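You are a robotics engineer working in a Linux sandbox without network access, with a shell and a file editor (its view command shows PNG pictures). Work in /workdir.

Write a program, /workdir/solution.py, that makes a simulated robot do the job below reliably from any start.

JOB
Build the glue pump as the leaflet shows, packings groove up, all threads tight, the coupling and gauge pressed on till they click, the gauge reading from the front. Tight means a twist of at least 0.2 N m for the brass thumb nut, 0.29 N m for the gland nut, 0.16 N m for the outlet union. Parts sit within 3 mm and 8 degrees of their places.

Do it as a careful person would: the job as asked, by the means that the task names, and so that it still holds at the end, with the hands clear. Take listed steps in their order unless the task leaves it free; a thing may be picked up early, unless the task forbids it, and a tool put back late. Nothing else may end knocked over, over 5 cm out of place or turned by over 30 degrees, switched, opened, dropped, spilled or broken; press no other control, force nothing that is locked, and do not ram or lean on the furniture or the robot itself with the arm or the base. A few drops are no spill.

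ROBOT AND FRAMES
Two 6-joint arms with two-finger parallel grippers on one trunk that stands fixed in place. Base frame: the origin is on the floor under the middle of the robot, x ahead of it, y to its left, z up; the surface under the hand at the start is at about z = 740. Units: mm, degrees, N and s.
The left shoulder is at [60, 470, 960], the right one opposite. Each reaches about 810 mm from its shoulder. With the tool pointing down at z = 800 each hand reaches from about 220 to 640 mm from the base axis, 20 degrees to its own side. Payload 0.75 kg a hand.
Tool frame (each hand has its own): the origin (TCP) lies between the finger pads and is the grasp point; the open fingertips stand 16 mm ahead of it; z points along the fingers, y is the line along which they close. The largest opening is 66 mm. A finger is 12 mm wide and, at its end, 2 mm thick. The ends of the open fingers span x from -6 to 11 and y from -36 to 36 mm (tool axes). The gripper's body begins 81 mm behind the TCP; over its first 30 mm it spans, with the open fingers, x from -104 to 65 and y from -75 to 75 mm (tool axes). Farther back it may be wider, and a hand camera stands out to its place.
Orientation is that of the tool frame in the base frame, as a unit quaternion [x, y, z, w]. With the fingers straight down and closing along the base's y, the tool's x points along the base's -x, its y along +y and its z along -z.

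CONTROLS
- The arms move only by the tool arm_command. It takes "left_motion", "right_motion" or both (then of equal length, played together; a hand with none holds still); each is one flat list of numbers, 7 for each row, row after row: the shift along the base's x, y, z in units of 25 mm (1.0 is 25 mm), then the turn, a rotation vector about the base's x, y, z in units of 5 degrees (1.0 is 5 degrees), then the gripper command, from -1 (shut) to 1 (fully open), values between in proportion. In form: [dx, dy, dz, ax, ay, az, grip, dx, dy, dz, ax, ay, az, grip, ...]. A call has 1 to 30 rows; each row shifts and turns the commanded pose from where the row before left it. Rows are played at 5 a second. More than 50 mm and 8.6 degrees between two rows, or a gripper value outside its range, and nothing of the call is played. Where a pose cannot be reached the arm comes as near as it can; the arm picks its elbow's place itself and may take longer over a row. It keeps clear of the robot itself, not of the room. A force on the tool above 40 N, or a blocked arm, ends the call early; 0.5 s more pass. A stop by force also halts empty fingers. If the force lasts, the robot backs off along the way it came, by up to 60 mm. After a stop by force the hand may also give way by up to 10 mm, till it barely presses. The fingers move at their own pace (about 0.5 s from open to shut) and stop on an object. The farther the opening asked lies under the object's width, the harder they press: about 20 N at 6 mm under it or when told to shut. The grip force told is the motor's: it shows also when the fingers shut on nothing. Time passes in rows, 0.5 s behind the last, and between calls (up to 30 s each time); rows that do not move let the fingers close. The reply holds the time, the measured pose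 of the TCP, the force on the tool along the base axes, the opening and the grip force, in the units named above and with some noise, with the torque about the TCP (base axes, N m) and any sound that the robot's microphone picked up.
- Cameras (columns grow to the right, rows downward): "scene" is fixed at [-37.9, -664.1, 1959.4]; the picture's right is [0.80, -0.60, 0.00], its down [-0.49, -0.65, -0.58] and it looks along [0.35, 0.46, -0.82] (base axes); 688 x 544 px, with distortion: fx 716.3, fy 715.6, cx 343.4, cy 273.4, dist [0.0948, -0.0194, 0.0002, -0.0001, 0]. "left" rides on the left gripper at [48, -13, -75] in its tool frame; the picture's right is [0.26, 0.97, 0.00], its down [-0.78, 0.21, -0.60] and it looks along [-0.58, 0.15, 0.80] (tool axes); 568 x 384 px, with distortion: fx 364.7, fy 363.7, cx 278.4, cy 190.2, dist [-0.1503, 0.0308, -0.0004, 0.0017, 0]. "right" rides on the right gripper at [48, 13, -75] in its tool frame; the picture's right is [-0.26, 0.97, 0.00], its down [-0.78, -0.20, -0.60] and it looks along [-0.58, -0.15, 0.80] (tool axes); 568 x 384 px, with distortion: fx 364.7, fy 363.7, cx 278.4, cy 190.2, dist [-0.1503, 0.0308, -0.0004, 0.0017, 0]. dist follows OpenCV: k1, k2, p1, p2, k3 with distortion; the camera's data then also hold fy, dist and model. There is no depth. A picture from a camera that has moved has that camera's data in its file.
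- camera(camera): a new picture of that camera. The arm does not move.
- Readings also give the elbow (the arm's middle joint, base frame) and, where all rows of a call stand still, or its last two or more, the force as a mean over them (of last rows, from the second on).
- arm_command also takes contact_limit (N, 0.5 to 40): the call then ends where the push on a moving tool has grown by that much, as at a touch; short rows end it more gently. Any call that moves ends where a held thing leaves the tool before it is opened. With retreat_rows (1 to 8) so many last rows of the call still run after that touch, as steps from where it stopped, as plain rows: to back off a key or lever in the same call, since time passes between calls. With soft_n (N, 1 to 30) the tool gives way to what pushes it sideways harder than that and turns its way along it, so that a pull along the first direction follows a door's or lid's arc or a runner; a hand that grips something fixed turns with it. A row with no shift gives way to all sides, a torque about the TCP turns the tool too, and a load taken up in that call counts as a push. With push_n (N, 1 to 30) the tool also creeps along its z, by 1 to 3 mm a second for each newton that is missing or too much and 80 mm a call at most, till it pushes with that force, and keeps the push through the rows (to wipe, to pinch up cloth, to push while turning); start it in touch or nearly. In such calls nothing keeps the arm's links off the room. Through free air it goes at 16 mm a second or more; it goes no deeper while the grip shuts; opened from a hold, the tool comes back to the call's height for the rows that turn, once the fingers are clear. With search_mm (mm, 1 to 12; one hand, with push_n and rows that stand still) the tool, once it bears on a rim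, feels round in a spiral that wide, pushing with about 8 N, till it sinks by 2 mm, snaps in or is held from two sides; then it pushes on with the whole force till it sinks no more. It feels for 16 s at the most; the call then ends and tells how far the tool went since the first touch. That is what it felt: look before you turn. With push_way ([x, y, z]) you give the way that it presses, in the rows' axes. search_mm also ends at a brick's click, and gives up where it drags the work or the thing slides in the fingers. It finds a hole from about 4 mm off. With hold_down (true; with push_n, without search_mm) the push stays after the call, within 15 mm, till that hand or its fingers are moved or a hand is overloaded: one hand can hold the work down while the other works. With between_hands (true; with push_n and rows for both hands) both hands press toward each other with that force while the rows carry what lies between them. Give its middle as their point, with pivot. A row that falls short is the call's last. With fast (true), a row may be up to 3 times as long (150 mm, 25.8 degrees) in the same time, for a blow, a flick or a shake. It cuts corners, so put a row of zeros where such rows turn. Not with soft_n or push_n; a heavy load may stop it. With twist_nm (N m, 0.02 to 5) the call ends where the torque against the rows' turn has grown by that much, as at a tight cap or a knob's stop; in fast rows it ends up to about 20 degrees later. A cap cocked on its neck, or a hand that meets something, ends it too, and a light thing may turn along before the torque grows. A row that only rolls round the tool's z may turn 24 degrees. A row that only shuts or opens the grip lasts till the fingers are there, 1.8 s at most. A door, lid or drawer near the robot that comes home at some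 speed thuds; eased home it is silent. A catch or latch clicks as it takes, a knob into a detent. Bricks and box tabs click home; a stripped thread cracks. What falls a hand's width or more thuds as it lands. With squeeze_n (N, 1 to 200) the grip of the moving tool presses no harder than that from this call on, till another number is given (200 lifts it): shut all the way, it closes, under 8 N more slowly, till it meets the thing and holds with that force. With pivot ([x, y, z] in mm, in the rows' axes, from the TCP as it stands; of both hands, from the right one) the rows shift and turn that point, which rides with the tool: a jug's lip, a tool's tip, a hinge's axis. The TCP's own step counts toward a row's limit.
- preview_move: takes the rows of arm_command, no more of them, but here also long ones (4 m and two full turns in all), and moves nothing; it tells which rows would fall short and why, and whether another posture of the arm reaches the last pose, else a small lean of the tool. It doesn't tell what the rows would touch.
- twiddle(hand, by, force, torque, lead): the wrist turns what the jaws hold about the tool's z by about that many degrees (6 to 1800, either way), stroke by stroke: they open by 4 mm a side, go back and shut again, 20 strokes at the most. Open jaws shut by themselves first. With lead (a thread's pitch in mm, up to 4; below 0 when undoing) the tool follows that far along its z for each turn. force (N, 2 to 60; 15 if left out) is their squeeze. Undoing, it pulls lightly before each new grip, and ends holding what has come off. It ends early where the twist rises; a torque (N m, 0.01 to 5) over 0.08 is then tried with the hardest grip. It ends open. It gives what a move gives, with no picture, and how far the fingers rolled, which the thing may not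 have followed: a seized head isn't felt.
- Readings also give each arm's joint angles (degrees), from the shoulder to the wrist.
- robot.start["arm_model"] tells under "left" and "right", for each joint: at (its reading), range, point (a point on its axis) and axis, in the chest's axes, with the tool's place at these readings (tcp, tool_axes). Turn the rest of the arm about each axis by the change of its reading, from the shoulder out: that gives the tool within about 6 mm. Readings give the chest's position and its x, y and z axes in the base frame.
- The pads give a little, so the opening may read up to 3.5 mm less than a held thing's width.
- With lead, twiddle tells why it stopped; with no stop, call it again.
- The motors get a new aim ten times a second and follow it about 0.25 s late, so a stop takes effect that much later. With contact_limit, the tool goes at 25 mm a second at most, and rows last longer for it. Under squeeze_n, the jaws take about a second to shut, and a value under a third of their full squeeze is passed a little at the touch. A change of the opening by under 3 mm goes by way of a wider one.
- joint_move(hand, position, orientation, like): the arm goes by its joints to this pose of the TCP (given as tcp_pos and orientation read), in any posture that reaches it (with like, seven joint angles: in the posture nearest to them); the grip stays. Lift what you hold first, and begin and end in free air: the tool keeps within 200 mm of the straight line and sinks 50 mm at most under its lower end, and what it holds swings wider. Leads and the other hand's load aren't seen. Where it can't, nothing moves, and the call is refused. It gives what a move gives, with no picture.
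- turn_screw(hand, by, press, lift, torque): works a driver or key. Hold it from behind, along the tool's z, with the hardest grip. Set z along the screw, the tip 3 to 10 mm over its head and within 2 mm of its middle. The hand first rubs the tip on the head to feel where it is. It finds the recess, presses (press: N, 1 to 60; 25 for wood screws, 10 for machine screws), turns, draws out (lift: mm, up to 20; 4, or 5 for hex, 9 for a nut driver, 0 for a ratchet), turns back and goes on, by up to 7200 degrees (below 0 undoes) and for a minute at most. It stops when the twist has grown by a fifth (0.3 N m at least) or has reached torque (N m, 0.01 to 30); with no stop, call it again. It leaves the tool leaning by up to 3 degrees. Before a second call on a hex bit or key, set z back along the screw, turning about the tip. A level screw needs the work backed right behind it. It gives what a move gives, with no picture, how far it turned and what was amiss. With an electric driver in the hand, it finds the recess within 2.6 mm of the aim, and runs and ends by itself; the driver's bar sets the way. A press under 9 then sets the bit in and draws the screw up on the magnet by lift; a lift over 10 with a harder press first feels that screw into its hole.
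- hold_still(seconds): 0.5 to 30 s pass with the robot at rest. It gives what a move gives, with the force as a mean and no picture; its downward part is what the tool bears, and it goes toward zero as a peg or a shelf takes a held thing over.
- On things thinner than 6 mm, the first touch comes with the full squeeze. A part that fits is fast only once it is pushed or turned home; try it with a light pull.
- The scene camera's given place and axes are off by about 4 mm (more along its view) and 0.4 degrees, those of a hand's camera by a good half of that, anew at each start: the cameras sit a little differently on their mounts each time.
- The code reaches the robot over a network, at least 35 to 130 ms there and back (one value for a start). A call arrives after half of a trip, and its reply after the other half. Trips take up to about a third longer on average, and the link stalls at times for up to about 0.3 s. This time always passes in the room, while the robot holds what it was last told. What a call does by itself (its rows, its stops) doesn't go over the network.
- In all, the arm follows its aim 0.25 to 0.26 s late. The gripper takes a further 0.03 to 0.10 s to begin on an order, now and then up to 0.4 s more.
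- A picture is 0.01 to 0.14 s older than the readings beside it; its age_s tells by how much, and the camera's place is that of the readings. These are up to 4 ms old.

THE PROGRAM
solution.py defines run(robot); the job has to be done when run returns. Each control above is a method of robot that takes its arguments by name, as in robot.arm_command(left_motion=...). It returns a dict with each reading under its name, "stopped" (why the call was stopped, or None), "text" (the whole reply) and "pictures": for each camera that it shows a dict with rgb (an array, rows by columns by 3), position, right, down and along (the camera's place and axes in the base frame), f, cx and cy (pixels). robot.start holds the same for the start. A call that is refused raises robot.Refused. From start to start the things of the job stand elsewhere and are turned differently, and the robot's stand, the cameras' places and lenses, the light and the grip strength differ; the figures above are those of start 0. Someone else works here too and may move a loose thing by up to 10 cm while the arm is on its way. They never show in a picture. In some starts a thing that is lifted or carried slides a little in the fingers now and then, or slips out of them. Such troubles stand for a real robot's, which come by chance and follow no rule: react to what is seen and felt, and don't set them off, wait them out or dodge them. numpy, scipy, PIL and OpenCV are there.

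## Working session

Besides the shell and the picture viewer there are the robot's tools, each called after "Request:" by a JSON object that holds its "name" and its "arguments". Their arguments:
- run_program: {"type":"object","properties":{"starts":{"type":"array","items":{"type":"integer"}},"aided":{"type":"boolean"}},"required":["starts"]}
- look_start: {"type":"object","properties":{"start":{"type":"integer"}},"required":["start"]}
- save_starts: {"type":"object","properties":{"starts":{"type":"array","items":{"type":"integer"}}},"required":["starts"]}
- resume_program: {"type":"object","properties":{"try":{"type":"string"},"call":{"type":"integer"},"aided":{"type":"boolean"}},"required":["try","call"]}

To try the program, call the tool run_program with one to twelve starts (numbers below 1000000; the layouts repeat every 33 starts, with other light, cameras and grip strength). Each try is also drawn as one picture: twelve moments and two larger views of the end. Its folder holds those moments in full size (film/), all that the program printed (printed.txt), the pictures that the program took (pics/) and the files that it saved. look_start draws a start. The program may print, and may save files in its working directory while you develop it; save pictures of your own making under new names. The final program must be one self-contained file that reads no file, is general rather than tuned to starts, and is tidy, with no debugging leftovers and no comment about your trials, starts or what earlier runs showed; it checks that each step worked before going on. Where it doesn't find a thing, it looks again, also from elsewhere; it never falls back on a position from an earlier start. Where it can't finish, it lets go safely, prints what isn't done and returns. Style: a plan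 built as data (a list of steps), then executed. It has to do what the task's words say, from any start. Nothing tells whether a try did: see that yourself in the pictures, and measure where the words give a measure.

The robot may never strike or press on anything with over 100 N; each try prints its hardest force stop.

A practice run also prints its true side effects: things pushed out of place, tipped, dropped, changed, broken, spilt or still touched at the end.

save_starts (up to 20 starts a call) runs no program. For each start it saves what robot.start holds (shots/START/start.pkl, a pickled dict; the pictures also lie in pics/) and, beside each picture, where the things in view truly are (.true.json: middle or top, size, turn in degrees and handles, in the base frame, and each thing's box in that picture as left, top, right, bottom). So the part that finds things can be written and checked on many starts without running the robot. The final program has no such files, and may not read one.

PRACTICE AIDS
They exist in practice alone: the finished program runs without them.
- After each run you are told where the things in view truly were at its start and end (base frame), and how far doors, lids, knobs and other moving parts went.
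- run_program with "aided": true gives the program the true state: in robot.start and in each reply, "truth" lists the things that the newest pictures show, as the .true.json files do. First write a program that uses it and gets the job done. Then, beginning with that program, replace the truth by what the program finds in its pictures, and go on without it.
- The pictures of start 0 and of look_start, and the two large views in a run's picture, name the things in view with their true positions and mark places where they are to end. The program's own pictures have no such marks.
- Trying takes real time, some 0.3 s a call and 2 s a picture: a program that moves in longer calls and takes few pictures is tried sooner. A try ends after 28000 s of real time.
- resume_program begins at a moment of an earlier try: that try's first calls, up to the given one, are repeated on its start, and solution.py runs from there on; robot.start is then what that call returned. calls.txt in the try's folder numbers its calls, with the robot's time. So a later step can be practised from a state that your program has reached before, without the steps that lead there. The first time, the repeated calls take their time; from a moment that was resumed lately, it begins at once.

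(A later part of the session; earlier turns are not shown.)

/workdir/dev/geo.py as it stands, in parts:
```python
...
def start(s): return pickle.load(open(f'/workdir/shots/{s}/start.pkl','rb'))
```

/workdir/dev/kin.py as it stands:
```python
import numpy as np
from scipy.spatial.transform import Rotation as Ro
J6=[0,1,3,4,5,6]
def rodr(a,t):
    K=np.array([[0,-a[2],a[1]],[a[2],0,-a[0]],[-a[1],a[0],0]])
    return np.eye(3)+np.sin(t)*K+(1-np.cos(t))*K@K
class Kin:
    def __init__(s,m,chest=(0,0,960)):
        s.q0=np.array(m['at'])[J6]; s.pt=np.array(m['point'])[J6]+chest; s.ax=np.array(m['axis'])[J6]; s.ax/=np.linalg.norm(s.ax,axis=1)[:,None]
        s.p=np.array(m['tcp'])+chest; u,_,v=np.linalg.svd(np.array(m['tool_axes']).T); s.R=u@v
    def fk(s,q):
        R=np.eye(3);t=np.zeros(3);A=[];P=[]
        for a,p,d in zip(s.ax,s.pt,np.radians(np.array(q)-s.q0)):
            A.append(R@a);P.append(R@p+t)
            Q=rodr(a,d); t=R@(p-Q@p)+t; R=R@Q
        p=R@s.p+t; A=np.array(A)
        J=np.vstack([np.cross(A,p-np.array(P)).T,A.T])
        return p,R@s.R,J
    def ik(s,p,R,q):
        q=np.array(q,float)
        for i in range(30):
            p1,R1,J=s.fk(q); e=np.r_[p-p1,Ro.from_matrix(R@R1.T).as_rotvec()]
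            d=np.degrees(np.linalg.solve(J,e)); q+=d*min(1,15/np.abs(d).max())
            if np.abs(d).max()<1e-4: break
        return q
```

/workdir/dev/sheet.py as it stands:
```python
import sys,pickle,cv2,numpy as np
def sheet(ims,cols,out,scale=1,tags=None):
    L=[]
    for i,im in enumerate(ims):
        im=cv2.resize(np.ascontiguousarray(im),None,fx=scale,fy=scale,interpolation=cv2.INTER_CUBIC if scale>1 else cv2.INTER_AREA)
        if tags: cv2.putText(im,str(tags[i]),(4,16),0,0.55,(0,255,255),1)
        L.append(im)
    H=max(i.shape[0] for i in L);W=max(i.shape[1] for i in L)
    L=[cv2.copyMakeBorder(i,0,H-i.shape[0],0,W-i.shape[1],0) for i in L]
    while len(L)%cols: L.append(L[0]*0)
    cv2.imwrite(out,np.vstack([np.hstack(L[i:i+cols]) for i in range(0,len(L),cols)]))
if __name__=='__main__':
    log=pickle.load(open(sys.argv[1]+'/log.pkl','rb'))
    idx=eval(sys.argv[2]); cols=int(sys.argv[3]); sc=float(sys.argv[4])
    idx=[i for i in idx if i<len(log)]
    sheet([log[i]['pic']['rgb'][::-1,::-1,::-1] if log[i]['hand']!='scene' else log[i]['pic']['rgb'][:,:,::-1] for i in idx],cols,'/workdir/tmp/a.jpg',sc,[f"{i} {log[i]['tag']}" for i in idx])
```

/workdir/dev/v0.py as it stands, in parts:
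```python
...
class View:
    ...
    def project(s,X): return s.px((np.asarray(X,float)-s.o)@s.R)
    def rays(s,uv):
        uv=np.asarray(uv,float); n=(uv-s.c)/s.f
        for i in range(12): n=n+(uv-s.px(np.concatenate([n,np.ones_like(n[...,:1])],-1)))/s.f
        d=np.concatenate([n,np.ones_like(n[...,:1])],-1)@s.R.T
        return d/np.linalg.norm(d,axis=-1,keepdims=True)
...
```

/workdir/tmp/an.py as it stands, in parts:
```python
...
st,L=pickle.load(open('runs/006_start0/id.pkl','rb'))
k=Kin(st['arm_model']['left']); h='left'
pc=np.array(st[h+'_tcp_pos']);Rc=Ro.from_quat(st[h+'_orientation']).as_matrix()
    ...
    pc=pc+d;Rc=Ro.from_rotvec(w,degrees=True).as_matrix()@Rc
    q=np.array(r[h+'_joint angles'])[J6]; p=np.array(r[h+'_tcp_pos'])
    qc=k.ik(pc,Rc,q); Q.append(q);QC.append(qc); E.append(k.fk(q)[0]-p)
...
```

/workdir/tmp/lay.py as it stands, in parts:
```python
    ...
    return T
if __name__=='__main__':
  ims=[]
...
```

View /workdir/tmp/a.png

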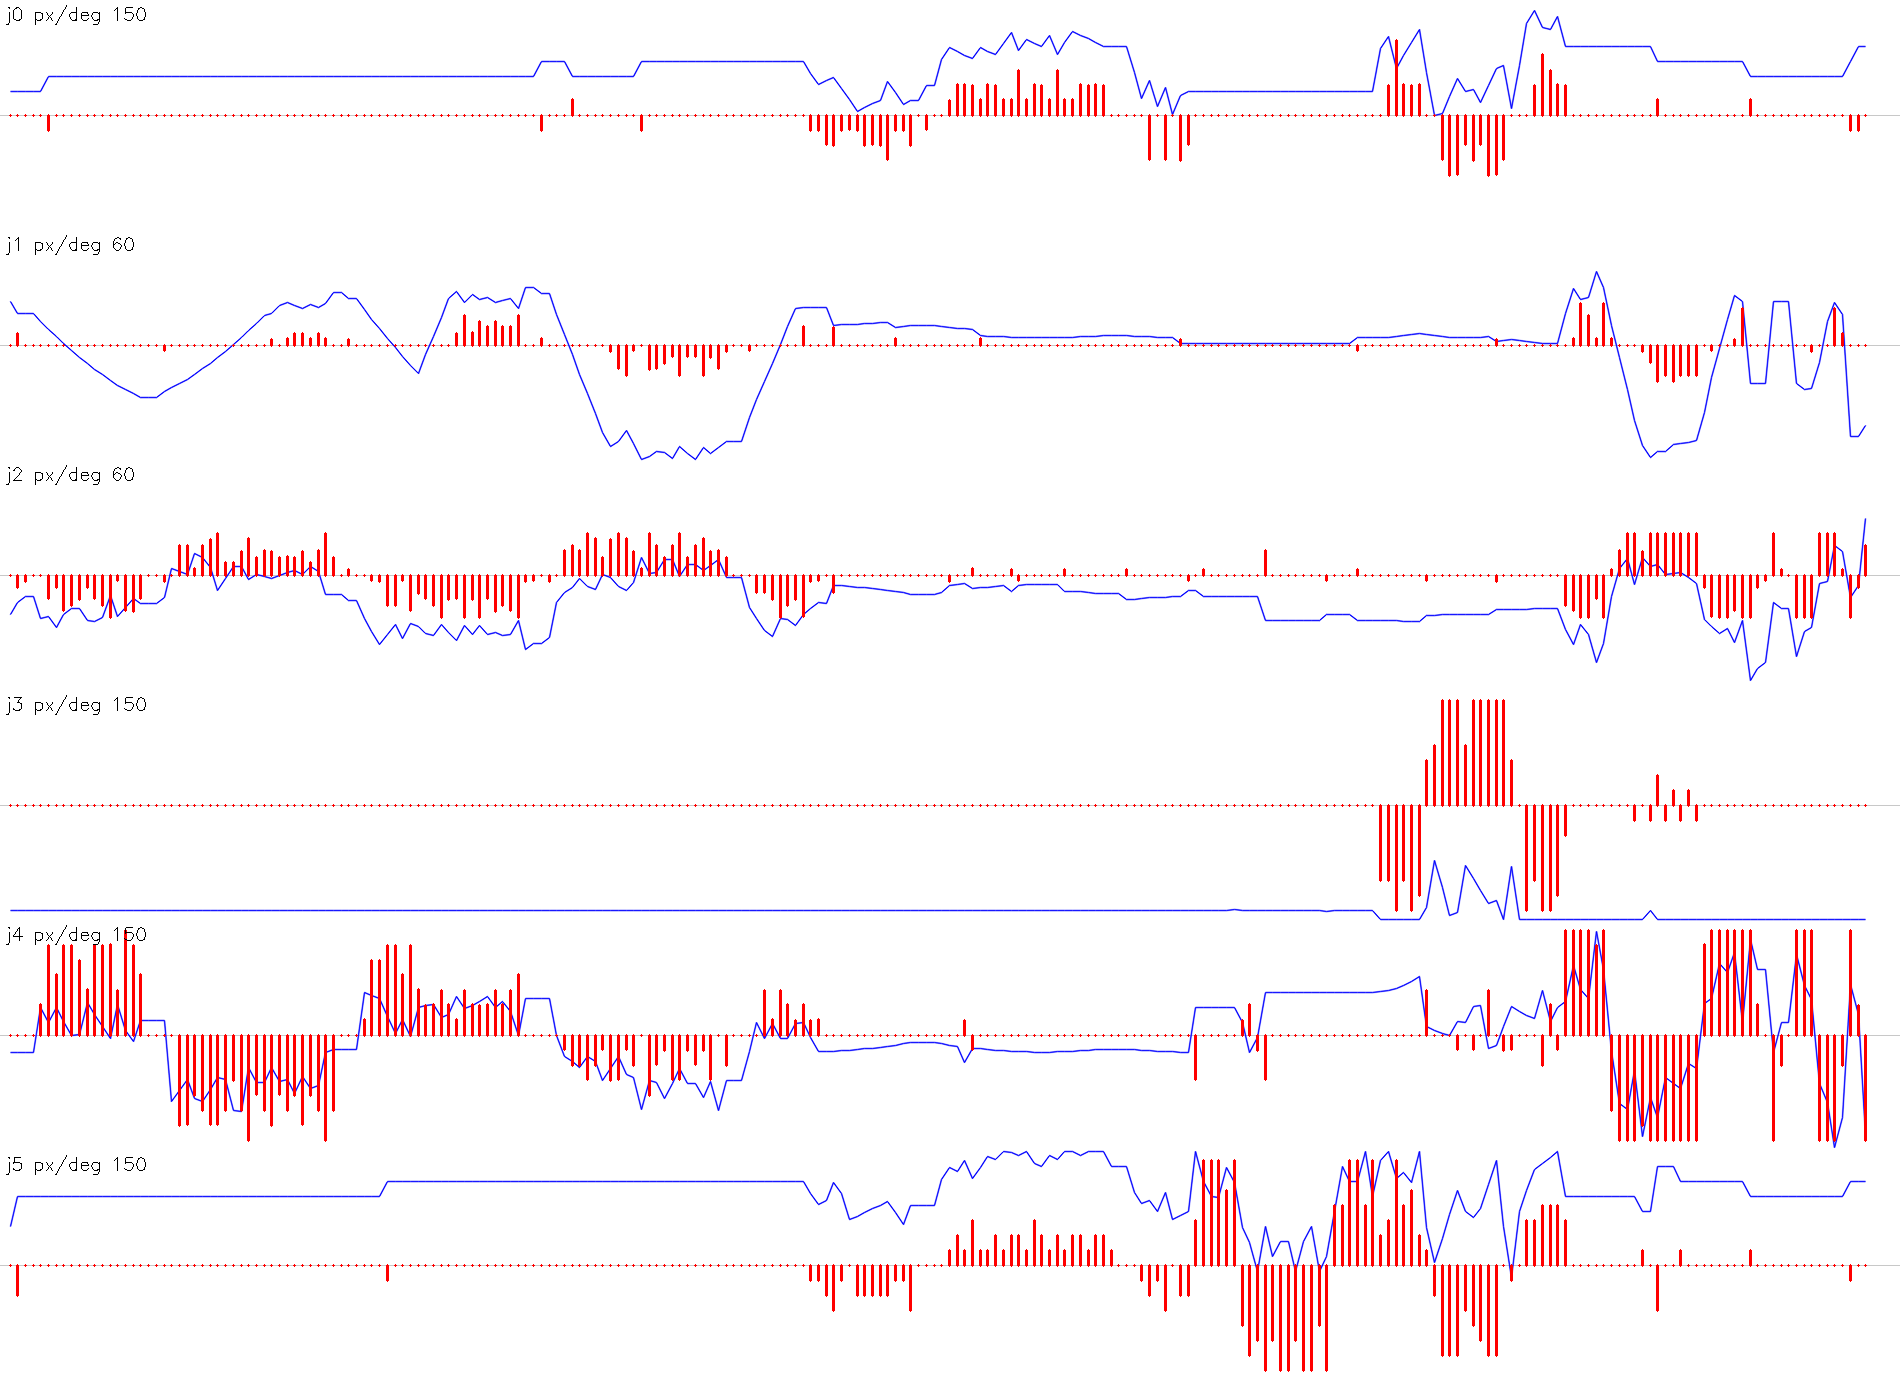

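```bash
cd /workdir; cat >> tmp/an.py <<'EOF'
print('---')
for back in (0,100,200):
  T=[]
  for (d,w,kw,r),q in zip(L,Q):
    p,R,J=k.fk(q); F=np.array(r.get('left_mean force',r['left_contact_force'])); Jp=J[:3]+np.cross(J[3:].T,-back*R[:,2]).T
    T.append(np.r_[(Jp.T@F/1000)[:3],(J[3:].T@r['left_wrist_torque'])[3:]])
  T=np.array(T)
  for j in range(6 if back==0 else 3):
    A=np.c_[lag[:,j],np.ones(len(lag))]; c=np.linalg.lstsq(A,T[:,j],rcond=None)[0]
    print(back,j,'Nm/deg',c,'res',np.std(A@c-T[:,j]).round(3),'std',T[:,j].std().round(2))
EOF
python3 tmp/an.py | sed -n '/---/,$p'; python3 dev/sheet.py runs/007_start0 "range(0,12)" 4 0.8
```

```text
---
0 0 Nm/deg [-1.37  0.43] res 0.291 std 0.34
0 1 Nm/deg [0.01 0.17] res 1.825 std 1.82
0 2 Nm/deg [-6.65 -2.65] res 2.581 std 3.75
0 3 Nm/deg [-0.23 -0.15] res 0.045 std 0.05
0 4 Nm/deg [-0.73 -0.01] res 0.227 std 0.29
0 5 Nm/deg [-0.09  0.05] res 0.026 std 0.03
100 0 Nm/deg [-1.36  0.43] res 0.289 std 0.34
100 1 Nm/deg [-1.15 -0.02] res 1.065 std 1.37
100 2 Nm/deg [-4.68 -1.86] res 1.749 std 2.59
200 0 Nm/deg [-1.35  0.43] res 0.289 std 0.33
200 1 Nm/deg [-2.31 -0.21] res 0.56 std 1.81
200 2 Nm/deg [-2.71 -1.07] res 1.015 std 1.5
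```

View /workdir/tmp/a.jpg

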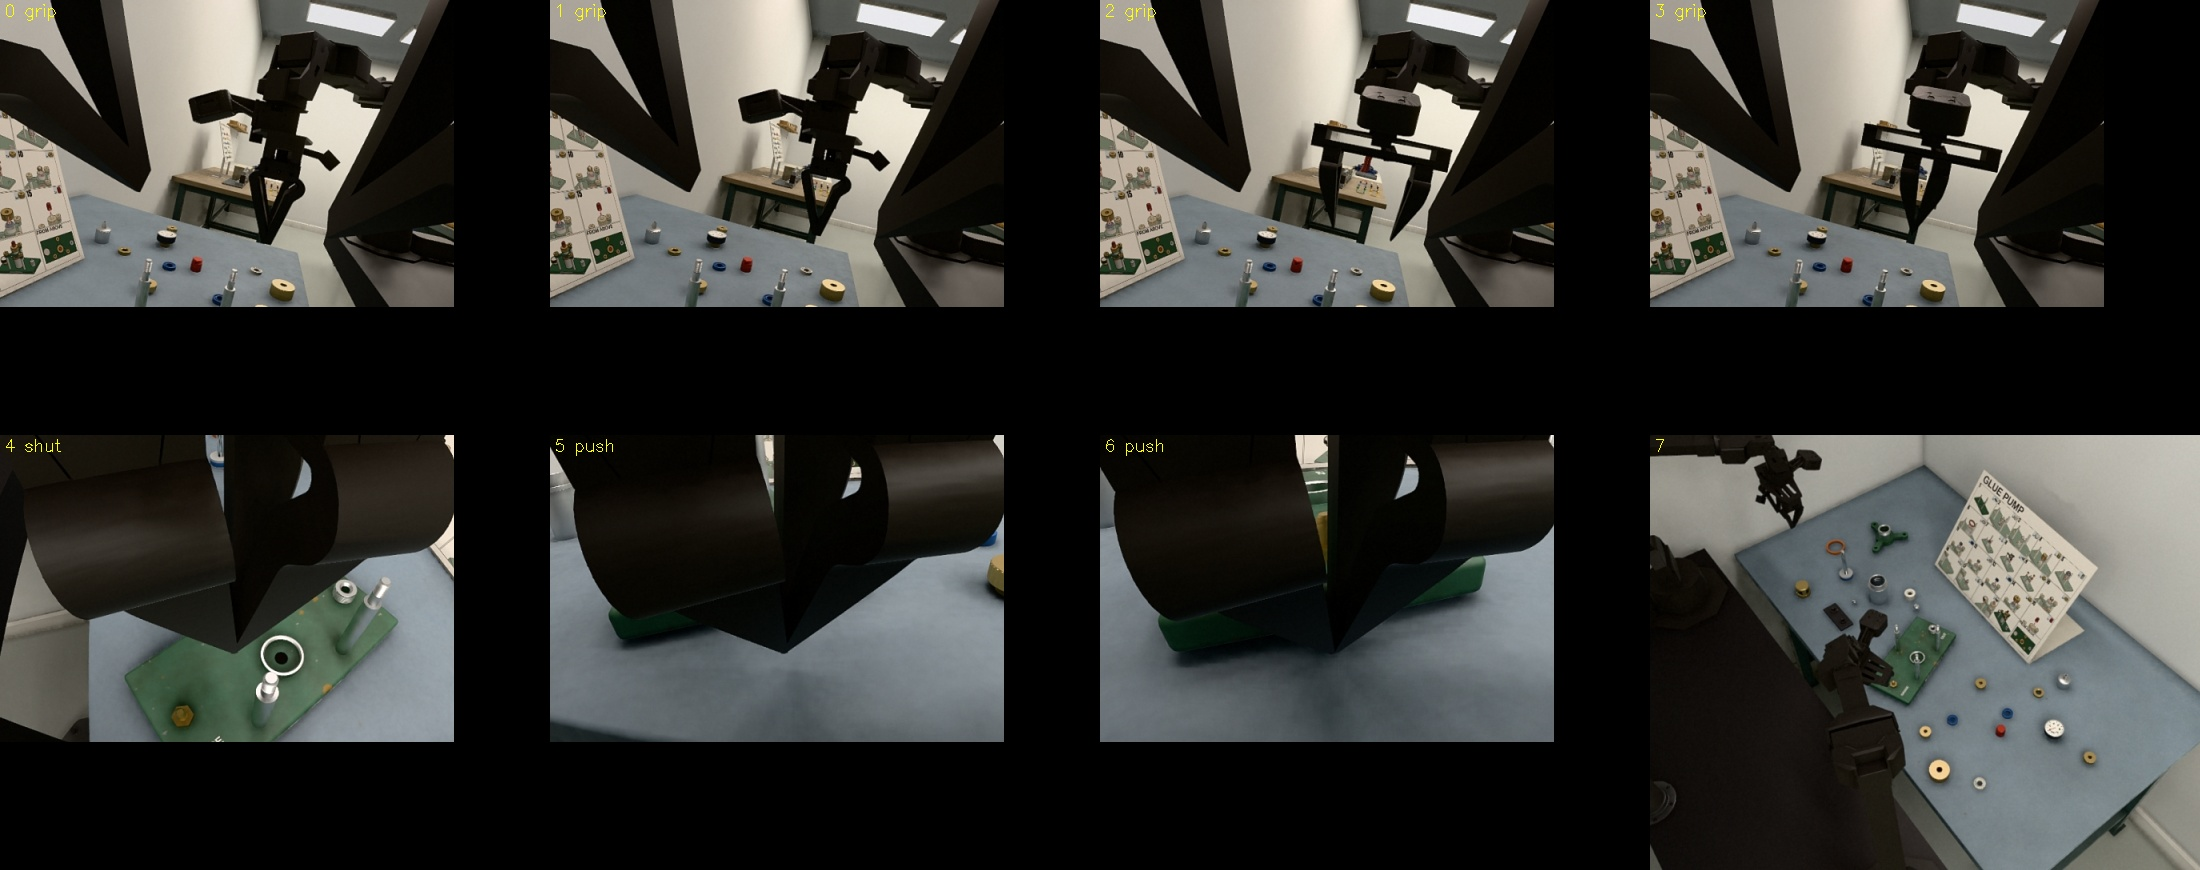

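```bash
cd /workdir; cat > tmp/grip.py <<'EOF'
import sys; sys.path.insert(0,'dev')
from m0 import *; from kin import *; from geo import start
st=start(0); K={h:Kin(st['arm_model'][h]) for h in('left','right')}
X={'left':np.array([0.65,-0.08,0.02,-1.38,-0.27,1.17,0.61,1.18,0.28,0.02,0.23,-0.07]),'right':np.array([-0.54,-0.24,0.7,1.15,-0.44,-0.63,0.27,0.12,0.11,0.43,-0.28,-0.01])}
def tool(h,r):
    q=np.array(r[h+'_joint angles'])[J6]; p,R,_=K[h].fk(q); p1,R1,_=K[h].fk(q+X[h][:6]); return p,R,p1,R1
def view(l):
    h=l['hand']; v=View(l['pic']); p,R,p1,R1=tool(h,l['r']); x=X[h]
    v.o=p1+R1@(R.T@(v.o-p)+x[6:9]); v.R=R1@Ro.from_rotvec(x[9:12],degrees=True).as_matrix()@R.T@v.R; return v
if __name__=='__main__':
  L=pickle.load(open('runs/007_start0/log.pkl','rb')); ims=[]
  for i,ax,off in((1,0,0),(2,1,0),(3,1,0)):
    v=view(L[i]); p,R=tool('right',L[i]['r'])[2:]
    print((v.o-p)@R)
    a,z=np.meshgrid(np.arange(-130,110,.4),np.arange(-250,40,.4)); P=np.zeros(a.shape+(3,)); P[...,ax]=a; P[...,2]=z
    im=cv2.remap(v.rgb[:,:,::-1].copy(),v.project(P@R.T+p).astype(np.float32),None,cv2.INTER_CUBIC); im=(255*(im/255)**.55).astype(np.uint8)
    for g in range(-120,110,20): cv2.line(im,(int((g+130)/.4),0),(int((g+130)/.4),800),(0,200,255) if g else (0,0,255),1); cv2.putText(im,str(g),(int((g+130)/.4),12),0,.4,(255,0,0))
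    for g in range(-240,40,20): cv2.line(im,(0,int((g+250)/.4)),(800,int((g+250)/.4)),(0,200,255) if g else (0,0,255),1); cv2.putText(im,str(g),(0,int((g+250)/.4)),0,.4,(255,0,0))
    ims.append(im)
  cv2.imwrite('tmp/a.jpg',np.hstack(ims))
EOF
python3 tmp/grip.py
```

```text
[ -7.61 332.38 -78.22]
[-331.7    -3.79  -78.38]
[-331.71   -3.89  -78.39]
```

View /workdir/tmp/a.jpg

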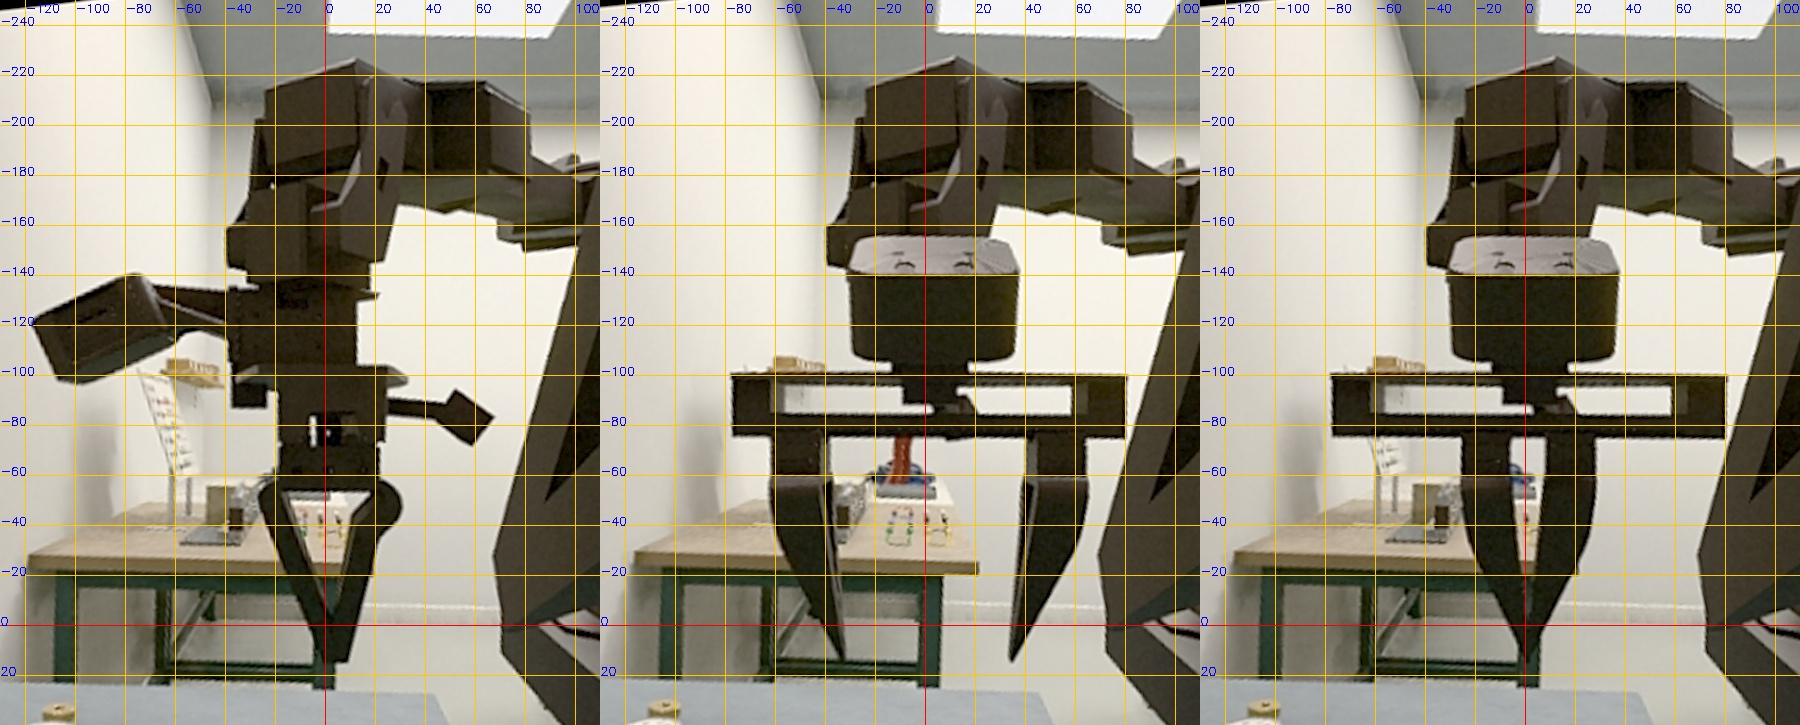

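```bash
cd /workdir; cat > tmp/fing.py <<'EOF'
import sys; sys.path.insert(0,'dev'); sys.path.insert(0,'tmp')
from grip import *; from sheet import sheet
from scipy.optimize import minimize
L=[l for l in pickle.load(open('runs/012_start0/log.pkl','rb')) if l['tag']=='fing']
D=[]
for l in L:
    h=l['hand']; v=view(l); p,R=tool(h,l['r'])[2:]; v.o=(v.o-p)@R; v.R=R.T@v.R; w=l['r'][h+'_opening']
    uv=np.stack(np.meshgrid(np.arange(568),np.arange(384)),-1); d=v.rays(uv)@v.R; v.n=d[...,:2]/d[...,2:]
    v.dark=v.rgb.max(2)<62; D.append((v,w)); print(h,w,end='; ')
# stations: z, x0, x1, y_in, y_out
S=np.array([[15.5,0,8,0,2],[-25,-17,19,3.5,18],[-36,-21,27,4.5,23],[-48,-26,30,6,26],[-58,-23,24,7,26.5]],float)
def mask(v,w,S,sub=1):
    n=v.n[::sub,::sub]; best=np.full(n.shape[:2],1e9)
    for s in(-1,1):
        for a,b in zip(S[:-1],S[1:]):
            P=np.array([[x,s*(w/2+y),t[0]] for t in(a,b) for x in t[1:3] for y in t[3:]]); C=(P-v.o)@v.R
            H=cv2.convexHull((C[:,:2]/C[:,2:]).astype(np.float32))[:,0].astype(float); E=np.roll(H,-1,0)-H; N=np.c_[E[:,1],-E[:,0]]/np.linalg.norm(E,axis=1)[:,None]
            best=np.minimum(best,(n@N.T-(H*N).sum(1)).max(-1))
    return best*365
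if __name__=='__main__':
    ims=[]
    for i in(0,3,5,7,10,12):
        v,w=D[i]; m=mask(v,w,S); im=(255*(v.rgb[:,:,::-1]/255)**.55).astype(np.uint8); im[np.abs(m)<.6]=(255,0,255); ims.append(im[::-1,::-1])
    sheet(ims,3,'tmp/a.jpg',1.1)
EOF
python3 tmp/fing.py
```

```text
left 66.0; left 52.9; left 43.0; left 33.0; left 22.9; left 13.0; left 0.0; right 66.0; right 52.9; right 43.0; right 33.0; right 22.9; right 13.0; right 0.0; 
```

View /workdir/tmp/a.jpg

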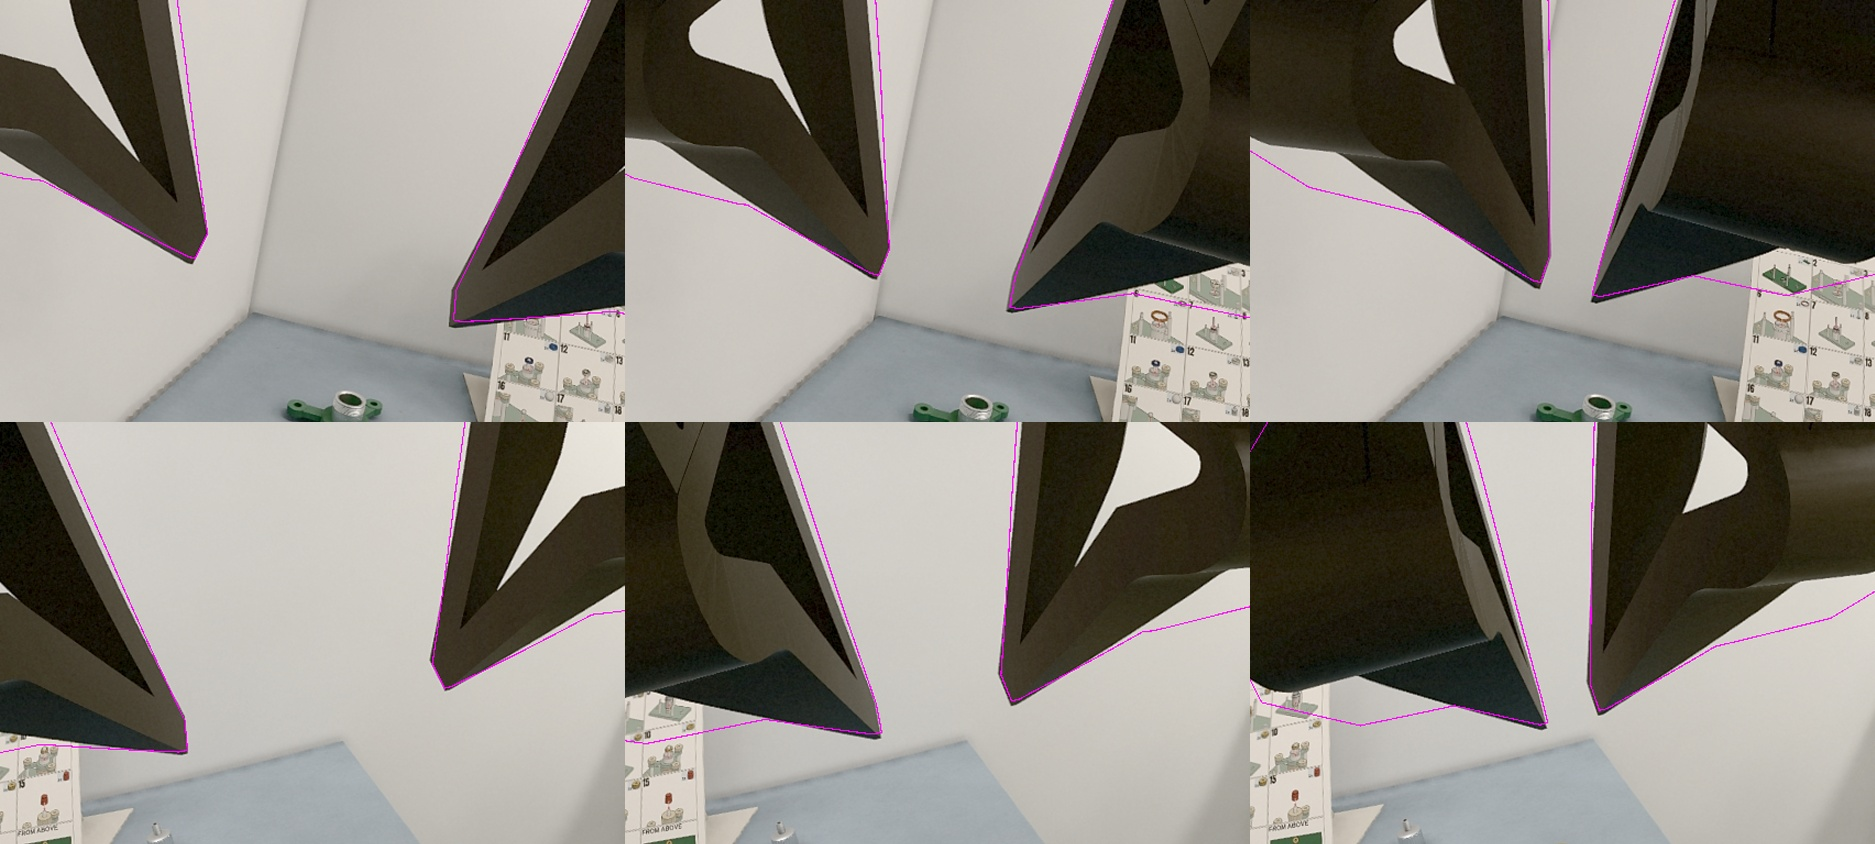

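```bash
cd /workdir; cat > tmp/cov.py <<'EOF'
import sys; sys.path.insert(0,'dev'); sys.path.insert(0,'tmp')
from fing import *; from ex import ori,SH,DOWN,rot
S[0]=[16,-.3,9.2,0,2]
v,w=D[0]; free=mask(v,66,S)>4; free[:6]=free[-6:]=False; free[:,:6]=free[:,-6:]=False
xs,ys=np.meshgrid(np.arange(210,741,10),np.arange(-200,741,10)); G=np.c_[xs.ravel(),ys.ravel(),np.full(xs.size,748)]
G=G[np.hypot(G[:,0]-60,G[:,1]-470)<770]
def pose(az,r,z,lean,roll):
    p=np.array([60+r*np.cos(np.radians(az)),470+r*np.sin(np.radians(az)),z]); return p,ori('left',p,lean,roll)
def cover(a):
    p,R=pose(*a); C=(((G-p)@R)-v.o)@v.R; ok=(C[:,2]>50)&(np.abs(C[:,0])<C[:,2])&(np.abs(C[:,1])<.7*C[:,2])
    uv=np.clip(v.px(C),0,[567,383]).astype(int); d=np.linalg.norm(C,axis=1)
    return (ok&free[uv[:,1],uv[:,0]])*np.clip((600-d)/200,0,1)
def valid(a):
    p,R=pose(*a); wr=p-200*R[:,2]; d=np.linalg.norm(wr-SH['left'])
    return 230<p[0]<520 and 100<p[1]<640 and d<560 and 960<=a[2]<=1060 and -30<=a[3]<=15 and abs(a[4])<=80 and a[1]>=230
rng=np.random.default_rng(0)
def val(c): return (1-np.exp(-1.2*c)).mean()
N=9; A=[]
while len(A)<N:
    a=np.array([rng.uniform(-65,35),rng.uniform(230,500),1000,-10,rng.uniform(-60,60)]).round(-1)
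    if valid(a): A.append(a)
C=[cover(a) for a in A]
for it in range(9000):
    i=rng.integers(N); a=A[i]+(rng.normal(0,1,5)*[2,6,3,1,4]*rng.choice([.5,1,3])).round()*5
    if not valid(a): continue
    c=cover(a)
    if val(sum(C)-C[i]+c)>val(sum(C)): A[i]=a;C[i]=c
print(val(sum(C))); print(sorted([tuple(int(x) for x in a) for a in A]))
im=np.zeros((600,1000,3),np.uint8)
for g,c in zip(G,sum(C)): cv2.rectangle(im,(int(750-g[1]),int(760-g[0])),(int(760-g[1]),int(770-g[0])),(0,min(255,int(c*70)),255 if c<.6 else 0),-1)
cv2.imwrite('tmp/a.jpg',im)
EOF
python3 tmp/cov.py | tail -2
```

```text
left 66.0; left 52.9; left 43.0; left 33.0; left 22.9; left 13.0; left 0.0; right 66.0; right 52.9; right 43.0; right 33.0; right 22.9; right 13.0; right 0.0; 0.9091503981773281
[(-60, 360, 1000, -15, 45), (-60, 390, 970, -10, -10), (-45, 275, 985, -15, 30), (-45, 490, 965, 0, -65), (-25, 490, 970, 5, -45), (-15, 410, 1010, -20, -10), (-5, 445, 980, -20, 35), (25, 280, 1045, -20, -25), (25, 375, 980, -15, -35)]
```

View /workdir/tmp/a.jpg

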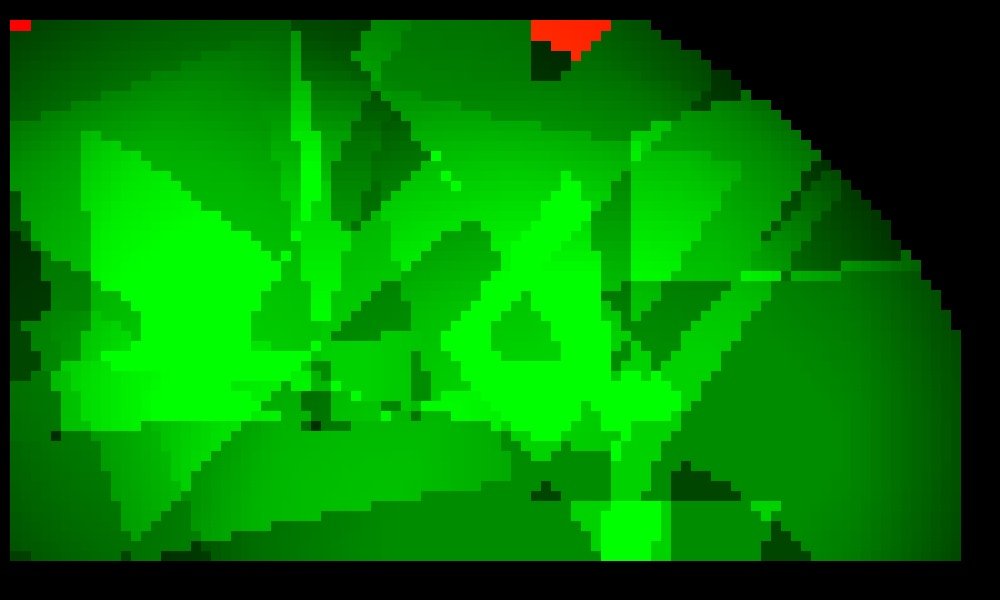

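```bash
cd /workdir; mkdir -p src; cat > src/a_arm.py <<'EOF'
import cv2
import numpy as np
from scipy import ndimage
from scipy.spatial.transform import Rotation

TABLE = 740.0
UP = np.array([0.0, 0.0, 1.0])
DOWN = np.diag([-1.0, 1.0, -1.0])
JOINTS = [0, 1, 3, 4, 5, 6]
WRIST = 200.0
WIDEST = 66.0
norm = np.linalg.norm


class Trouble(Exception):
    """A step, or one attempt at it, did not work."""


def turn(vector):
    """Rotation matrix of a rotation vector in degrees."""
    return cv2.Rodrigues(np.radians(np.asarray(vector, float)))[0]


def spin(degrees):
    return turn([0, 0, degrees])


def turn_between(before, after):
    return Rotation.from_matrix(after @ before.T).as_rotvec(degrees=True)


def heading(vector):
    return np.degrees(np.arctan2(vector[1], vector[0]))


def wrap(degrees, period=360):
    return (degrees + period / 2) % period - period / 2


def cross(a, b):
    return a[..., [1, 2, 0]] * b[..., [2, 0, 1]] - a[..., [2, 0, 1]] * b[..., [1, 2, 0]]


def hand_axes(bearing, lean=0.0):
    """Fingers down, camera looking toward bearing, fingertips leaning that way."""
    return spin(bearing) @ turn([0, -lean, 0]) @ DOWN


def squared(matrix):
    left, _, right = np.linalg.svd(np.array(matrix, float))
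    return left @ right


# ------------------------------------------------------------------ the arms

class Arm:
    """Moves one hand to true poses, allowing for joint offsets and joint friction."""

    PLAY = np.array([0.17, 1.2, 0.45, 0.15, 0.27, 0.3])
    SAG = np.array([0.0, -0.4, -0.4, 0.0, 0.0, 0.0])
    STIFFNESS = np.array([1350.0, 2300.0, 2700.0, 500.0, 750.0, 180.0])

    def __init__(self, robot, name, errors):
        self.robot, self.name, self.errors = robot, name, errors
        model, chest = robot.start["arm_model"][name], np.array(robot.start["chest position"])
        self.home = np.array(model["at"])[JOINTS]
        self.limits = np.array(model["range"])[JOINTS]
        self.points = np.array(model["point"])[JOINTS] + chest
        self.axes = np.array(model["axis"])[JOINTS]
        self.axes /= norm(self.axes, axis=1)[:, None]
        self.tool = np.array(model["tcp"]) + chest, squared(model["tool_axes"]).T
        self.shoulder = self.points[1]
        self.read(robot.start)
        self.aim = self.joints.copy()
        self.grip = self.opening
        self.way = np.zeros(6)
        self.band = np.c_[self.SAG, self.PLAY]
        self.band_doubt = np.array([np.diag([0.3, 0.3 * p]) ** 2 for p in self.PLAY])

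    def forward(self, joints):
        """Tool position, tool axes and Jacobian (per radian) at these joint angles."""
        rotation, shift, axes, points = np.eye(3), np.zeros(3), [], []
        for axis, point, angle in zip(self.axes, self.points, joints - self.home):
            axes.append(rotation @ axis)
            points.append(rotation @ point + shift)
            step = turn(axis * angle)
            shift = rotation @ (point - step @ point) + shift
            rotation = rotation @ step
        position, axes = rotation @ self.tool[0] + shift, np.array(axes)
        return position, rotation @ self.tool[1], np.c_[cross(axes, position - points), axes].T

    def inverse(self, position, axes, joints):
        joints = np.array(joints, float)
        for _ in range(40):
            at, turned, jacobian = self.forward(joints)
            miss = np.r_[position - at, np.radians(turn_between(turned, axes))]
            step = np.degrees(np.linalg.lstsq(jacobian, miss, rcond=None)[0])
            joints += step * min(1, 15 / (abs(step).max() + 1e-9))
            if abs(step).max() < 2e-3:
                return joints
        raise Trouble(f"the {self.name} hand does not reach {np.round(position)}")

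    def read(self, reply):
        self.reply = reply
        self.read_pose = (np.array(reply[self.name + "_tcp_pos"]),
                          Rotation.from_quat(reply[self.name + "_orientation"]).as_matrix())
        self.joints = np.array(reply[self.name + "_joint angles"])[JOINTS]
        at, _, jacobian = self.forward(self.joints)
        self.joints += np.degrees(np.linalg.pinv(jacobian[:3]) @ (self.read_pose[0] - at))
        self.opening = reply[self.name + "_opening"]

    def pose(self):
        """Where the tool truly is."""
        return self.forward(self.joints + self.errors[:6])[:2]

    def solve(self, position, axes, near=None):
        """Motor angles that truly put the tool at this pose."""
        if near is None:
            out = position - WRIST * axes[:, 2] - self.shoulder
            roll = wrap(heading(out) - heading(axes[:, 1]) + 90)
            near = np.array([-heading(out), 20, 90, 0, 65, -roll])
        return self.inverse(position, axes, near + self.errors[:6]) - self.errors[:6]

    def play(self, aims, rest=0, **options):
        """Sends motor angles as rows; returns why the robot stopped, if it did."""
        aims = list(aims) + [aims[-1]] * rest
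        for first in range(0, len(aims), 30):
            rows, (at, turned, _) = [], self.forward(self.aim)
            for self.aim in aims[first:first + 30]:
                position, axes, _ = self.forward(self.aim)
                rows += [*(position - at) / 25, *turn_between(turned, axes) / 5, self.grip / 33 - 1]
                at, turned = position, axes
            self.read(self.robot.arm_command(**{self.name + "_motion": [float(v) for v in rows]}, **options))
            if self.reply["stopped"] or abs(self.aim - self.joints).max() > 25:
                self.lose_aim()
                return self.reply["stopped"] or "fell short"
        return None

    def lose_aim(self):
        self.aim, self.way = self.joints.copy(), np.zeros(6)
        self.band_doubt[:, 0, 0] += self.PLAY ** 2

    def follow(self, path, rest=1, push=None, learn=True, **options):
        """Runs along motor angles, leading each joint by its friction."""
        before, last, lead, aims = self.joints, self.joints, self.aim - self.joints, []
        way = np.zeros(6)
        for joints in path:
            moving = abs(joints - last) > 0.04
            way = np.where(moving, np.sign(joints - last), way)
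            last = np.where(moving, joints, last)
            lead = np.where(moving, self.band[:, 0] + way * self.band[:, 1], lead)
            aims.append(joints + lead)
        stopped = self.play(self.split(aims), rest, **options)
        self.band_doubt += np.diag([0.006, 0.003]) ** 2 * norm(self.joints[1:3] - before[1:3]) ** 2 + np.diag([4e-4, 1e-4])
        if learn and not stopped:
            self.learn_friction(way, self.joints - before)
        self.way = way
        return stopped

    def learn_friction(self, way, moved):
        for joint in np.flatnonzero(way):
            sense = np.array([1, way[joint]])
            surprise = self.aim[joint] - self.joints[joint] - sense @ self.band[joint]
            if abs(moved[joint]) > 0.06 or surprise * way[joint] > 0:
                doubt = self.band_doubt[joint]
                gain = doubt @ sense / (sense @ doubt @ sense + 0.1 ** 2)
                self.band[joint] += gain * np.clip(surprise, -1, 1)
                doubt -= np.outer(gain, sense @ doubt)
        self.band[:, 1] = np.clip(self.band[:, 1], 0.3 * self.PLAY, 2.5 * self.PLAY)

    def split(self, aims):
        """Adds rows between aims that lie too far apart for one row."""
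        rows, last = [], self.aim
        for aim in aims:
            (at, turned, _), (position, axes, _) = self.forward(last), self.forward(aim)
            count = int(max(norm(position - at) / 44, norm(turn_between(turned, axes)) / 7.8)) + 1
            rows += list(np.linspace(last, aim, count + 1)[1:])
            last = aim
        return rows

    def line(self, position, axes, step=30.0):
        """Motor angles along a straight line that slows toward its end."""
        at, turned = self.pose()
        rotation = turn_between(turned, axes)
        count = int(max(norm(position - at) / step, norm(rotation) / 6)) + 1
        shares = np.linspace(0, 1, count + 1)[1:]
        if norm(position - at) > 12:
            shares = np.r_[shares[:-1], 1 - 0.3 / count, 1]
        path = [self.joints]
        for share in shares:
            path.append(self.solve(at + share * (position - at), turn(share * rotation) @ turned, path[-1]))
        return path[1:]

    def swing(self, position, axes):
        """Motor angles for a long move at height, around the shoulder."""
        at, turned = self.pose()
        goal = self.solve(position, axes)
        count = int(max(norm(position - at) / 38, abs(goal - self.joints).max() / 7)) + 1
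        path = []
        for share in np.r_[np.linspace(0, 1, count + 1)[1:-1], 1 - 0.3 / count]:
            joints = self.joints + share * (goal - self.joints)
            point, turned, _ = self.forward(joints + self.errors[:6])
            point[2] = at[2] + share * (position[2] - at[2])
            path.append(self.solve(point, turned, joints))
        return path + [goal]
EOF
cat > dev/rec.py <<'EOF'
import pickle,time,numpy as np,cv2
class Rec:
    """wraps the robot and logs all calls"""
    def __init__(s,robot):
        s._r=robot; s.start=robot.start; s.Refused=robot.Refused; s.log=[]; s.tag=''; s.t=0
    def __getattr__(s,n):
        f=getattr(s._r,n)
        def g(**kw):
            t=time.time(); r=f(**kw); s.t+=time.time()-t
            s.log.append((n,s.tag,kw,r)); return r
        return g
    def save(s,extra=None):
        st={k:v for k,v in s.start.items()}
        pickle.dump((st,s.log,extra),open('log.pkl','wb'))
EOF
cat > solution.py <<'EOF'
import sys,time; sys.path[:0]=['/workdir/dev','/workdir/src']
from a_arm import *; from rec import Rec
SURVEY=[(25,280,1045,-20,-25),(25,375,980,-15,-35),(10,330,980,15,-80),(-5,445,980,-20,35),(-15,410,1010,-20,-10),(-25,490,970,5,-45),(-45,490,965,0,-65),(-60,390,970,-10,-10),(-60,360,1000,-15,45),(-50,450,980,0,110),(-45,275,985,-15,30),(-30,330,960,25,0)]
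def run(robot):
    t0=time.time(); robot=Rec(robot); A={h:Arm(robot,h,np.zeros(12)) for h in('left','right')}; D=[]
    def go(a,path,tag,**kw):
        q0=a.joints.copy(); s=a.follow(path,**kw); D.append(dict(h=a.name,tag=tag,q0=q0,goal=path[-1],aim=a.aim.copy(),q=a.joints.copy(),way=a.way.copy(),band=a.band.copy(),n=len(path)))
        if s: print(tag,s)
    def pose(a,az,r,z,lean,roll):
        s=1 if a.name=='left' else -1
        return np.array([60+r*np.cos(np.radians(az)),s*(470+r*np.sin(np.radians(az))),z]),spin(s*az)@turn([0,-lean,0])@spin(s*roll)@DOWN
    for a in A.values():
        a.aim=a.inverse(a.read_pose[0],DOWN,a.joints)
    go(A['right'],A['right'].swing(*pose(A['right'],0,280,1040,0,0)),'park')
    for h,a in A.items():
        for i,s in enumerate(SURVEY):
            go(a,a.swing(*pose(a,*s)),'swing',rest=2); robot.tag='survey'; robot.camera(camera=h); robot.tag=''
        if h=='left':
            rng=np.random.default_rng(1)
            for r,z,lean in((330,900,0),(450,905,0),(540,900,0),(600,905,18)):
                p,R=pose(a,-30,r,z+80,lean,rng.uniform(-30,30)*(lean==0)); go(a,a.swing(p,R),'swing')
                for dz in(-55,0,-20,0,0,-5,0,-3,25,0,-20,0,0):
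                    p=p+[0,0,dz]; go(a,a.line(p,R),f'dz{dz}'); 
                    if '--' : print(r,dz,np.round(a.pose()[0]-p,1),np.round(turn_between(R,a.pose()[1]),1))
                p=p+[0,0,78]; go(a,a.line(p,R),'up')
        go(a,a.swing(*pose(a,0,280,1040,0,0)),'park')
    robot.camera(camera='scene')
    robot.save(D); print('real',t0,time.time(),robot.t,len(robot.log))
EOF
```

```text
(no output)
```

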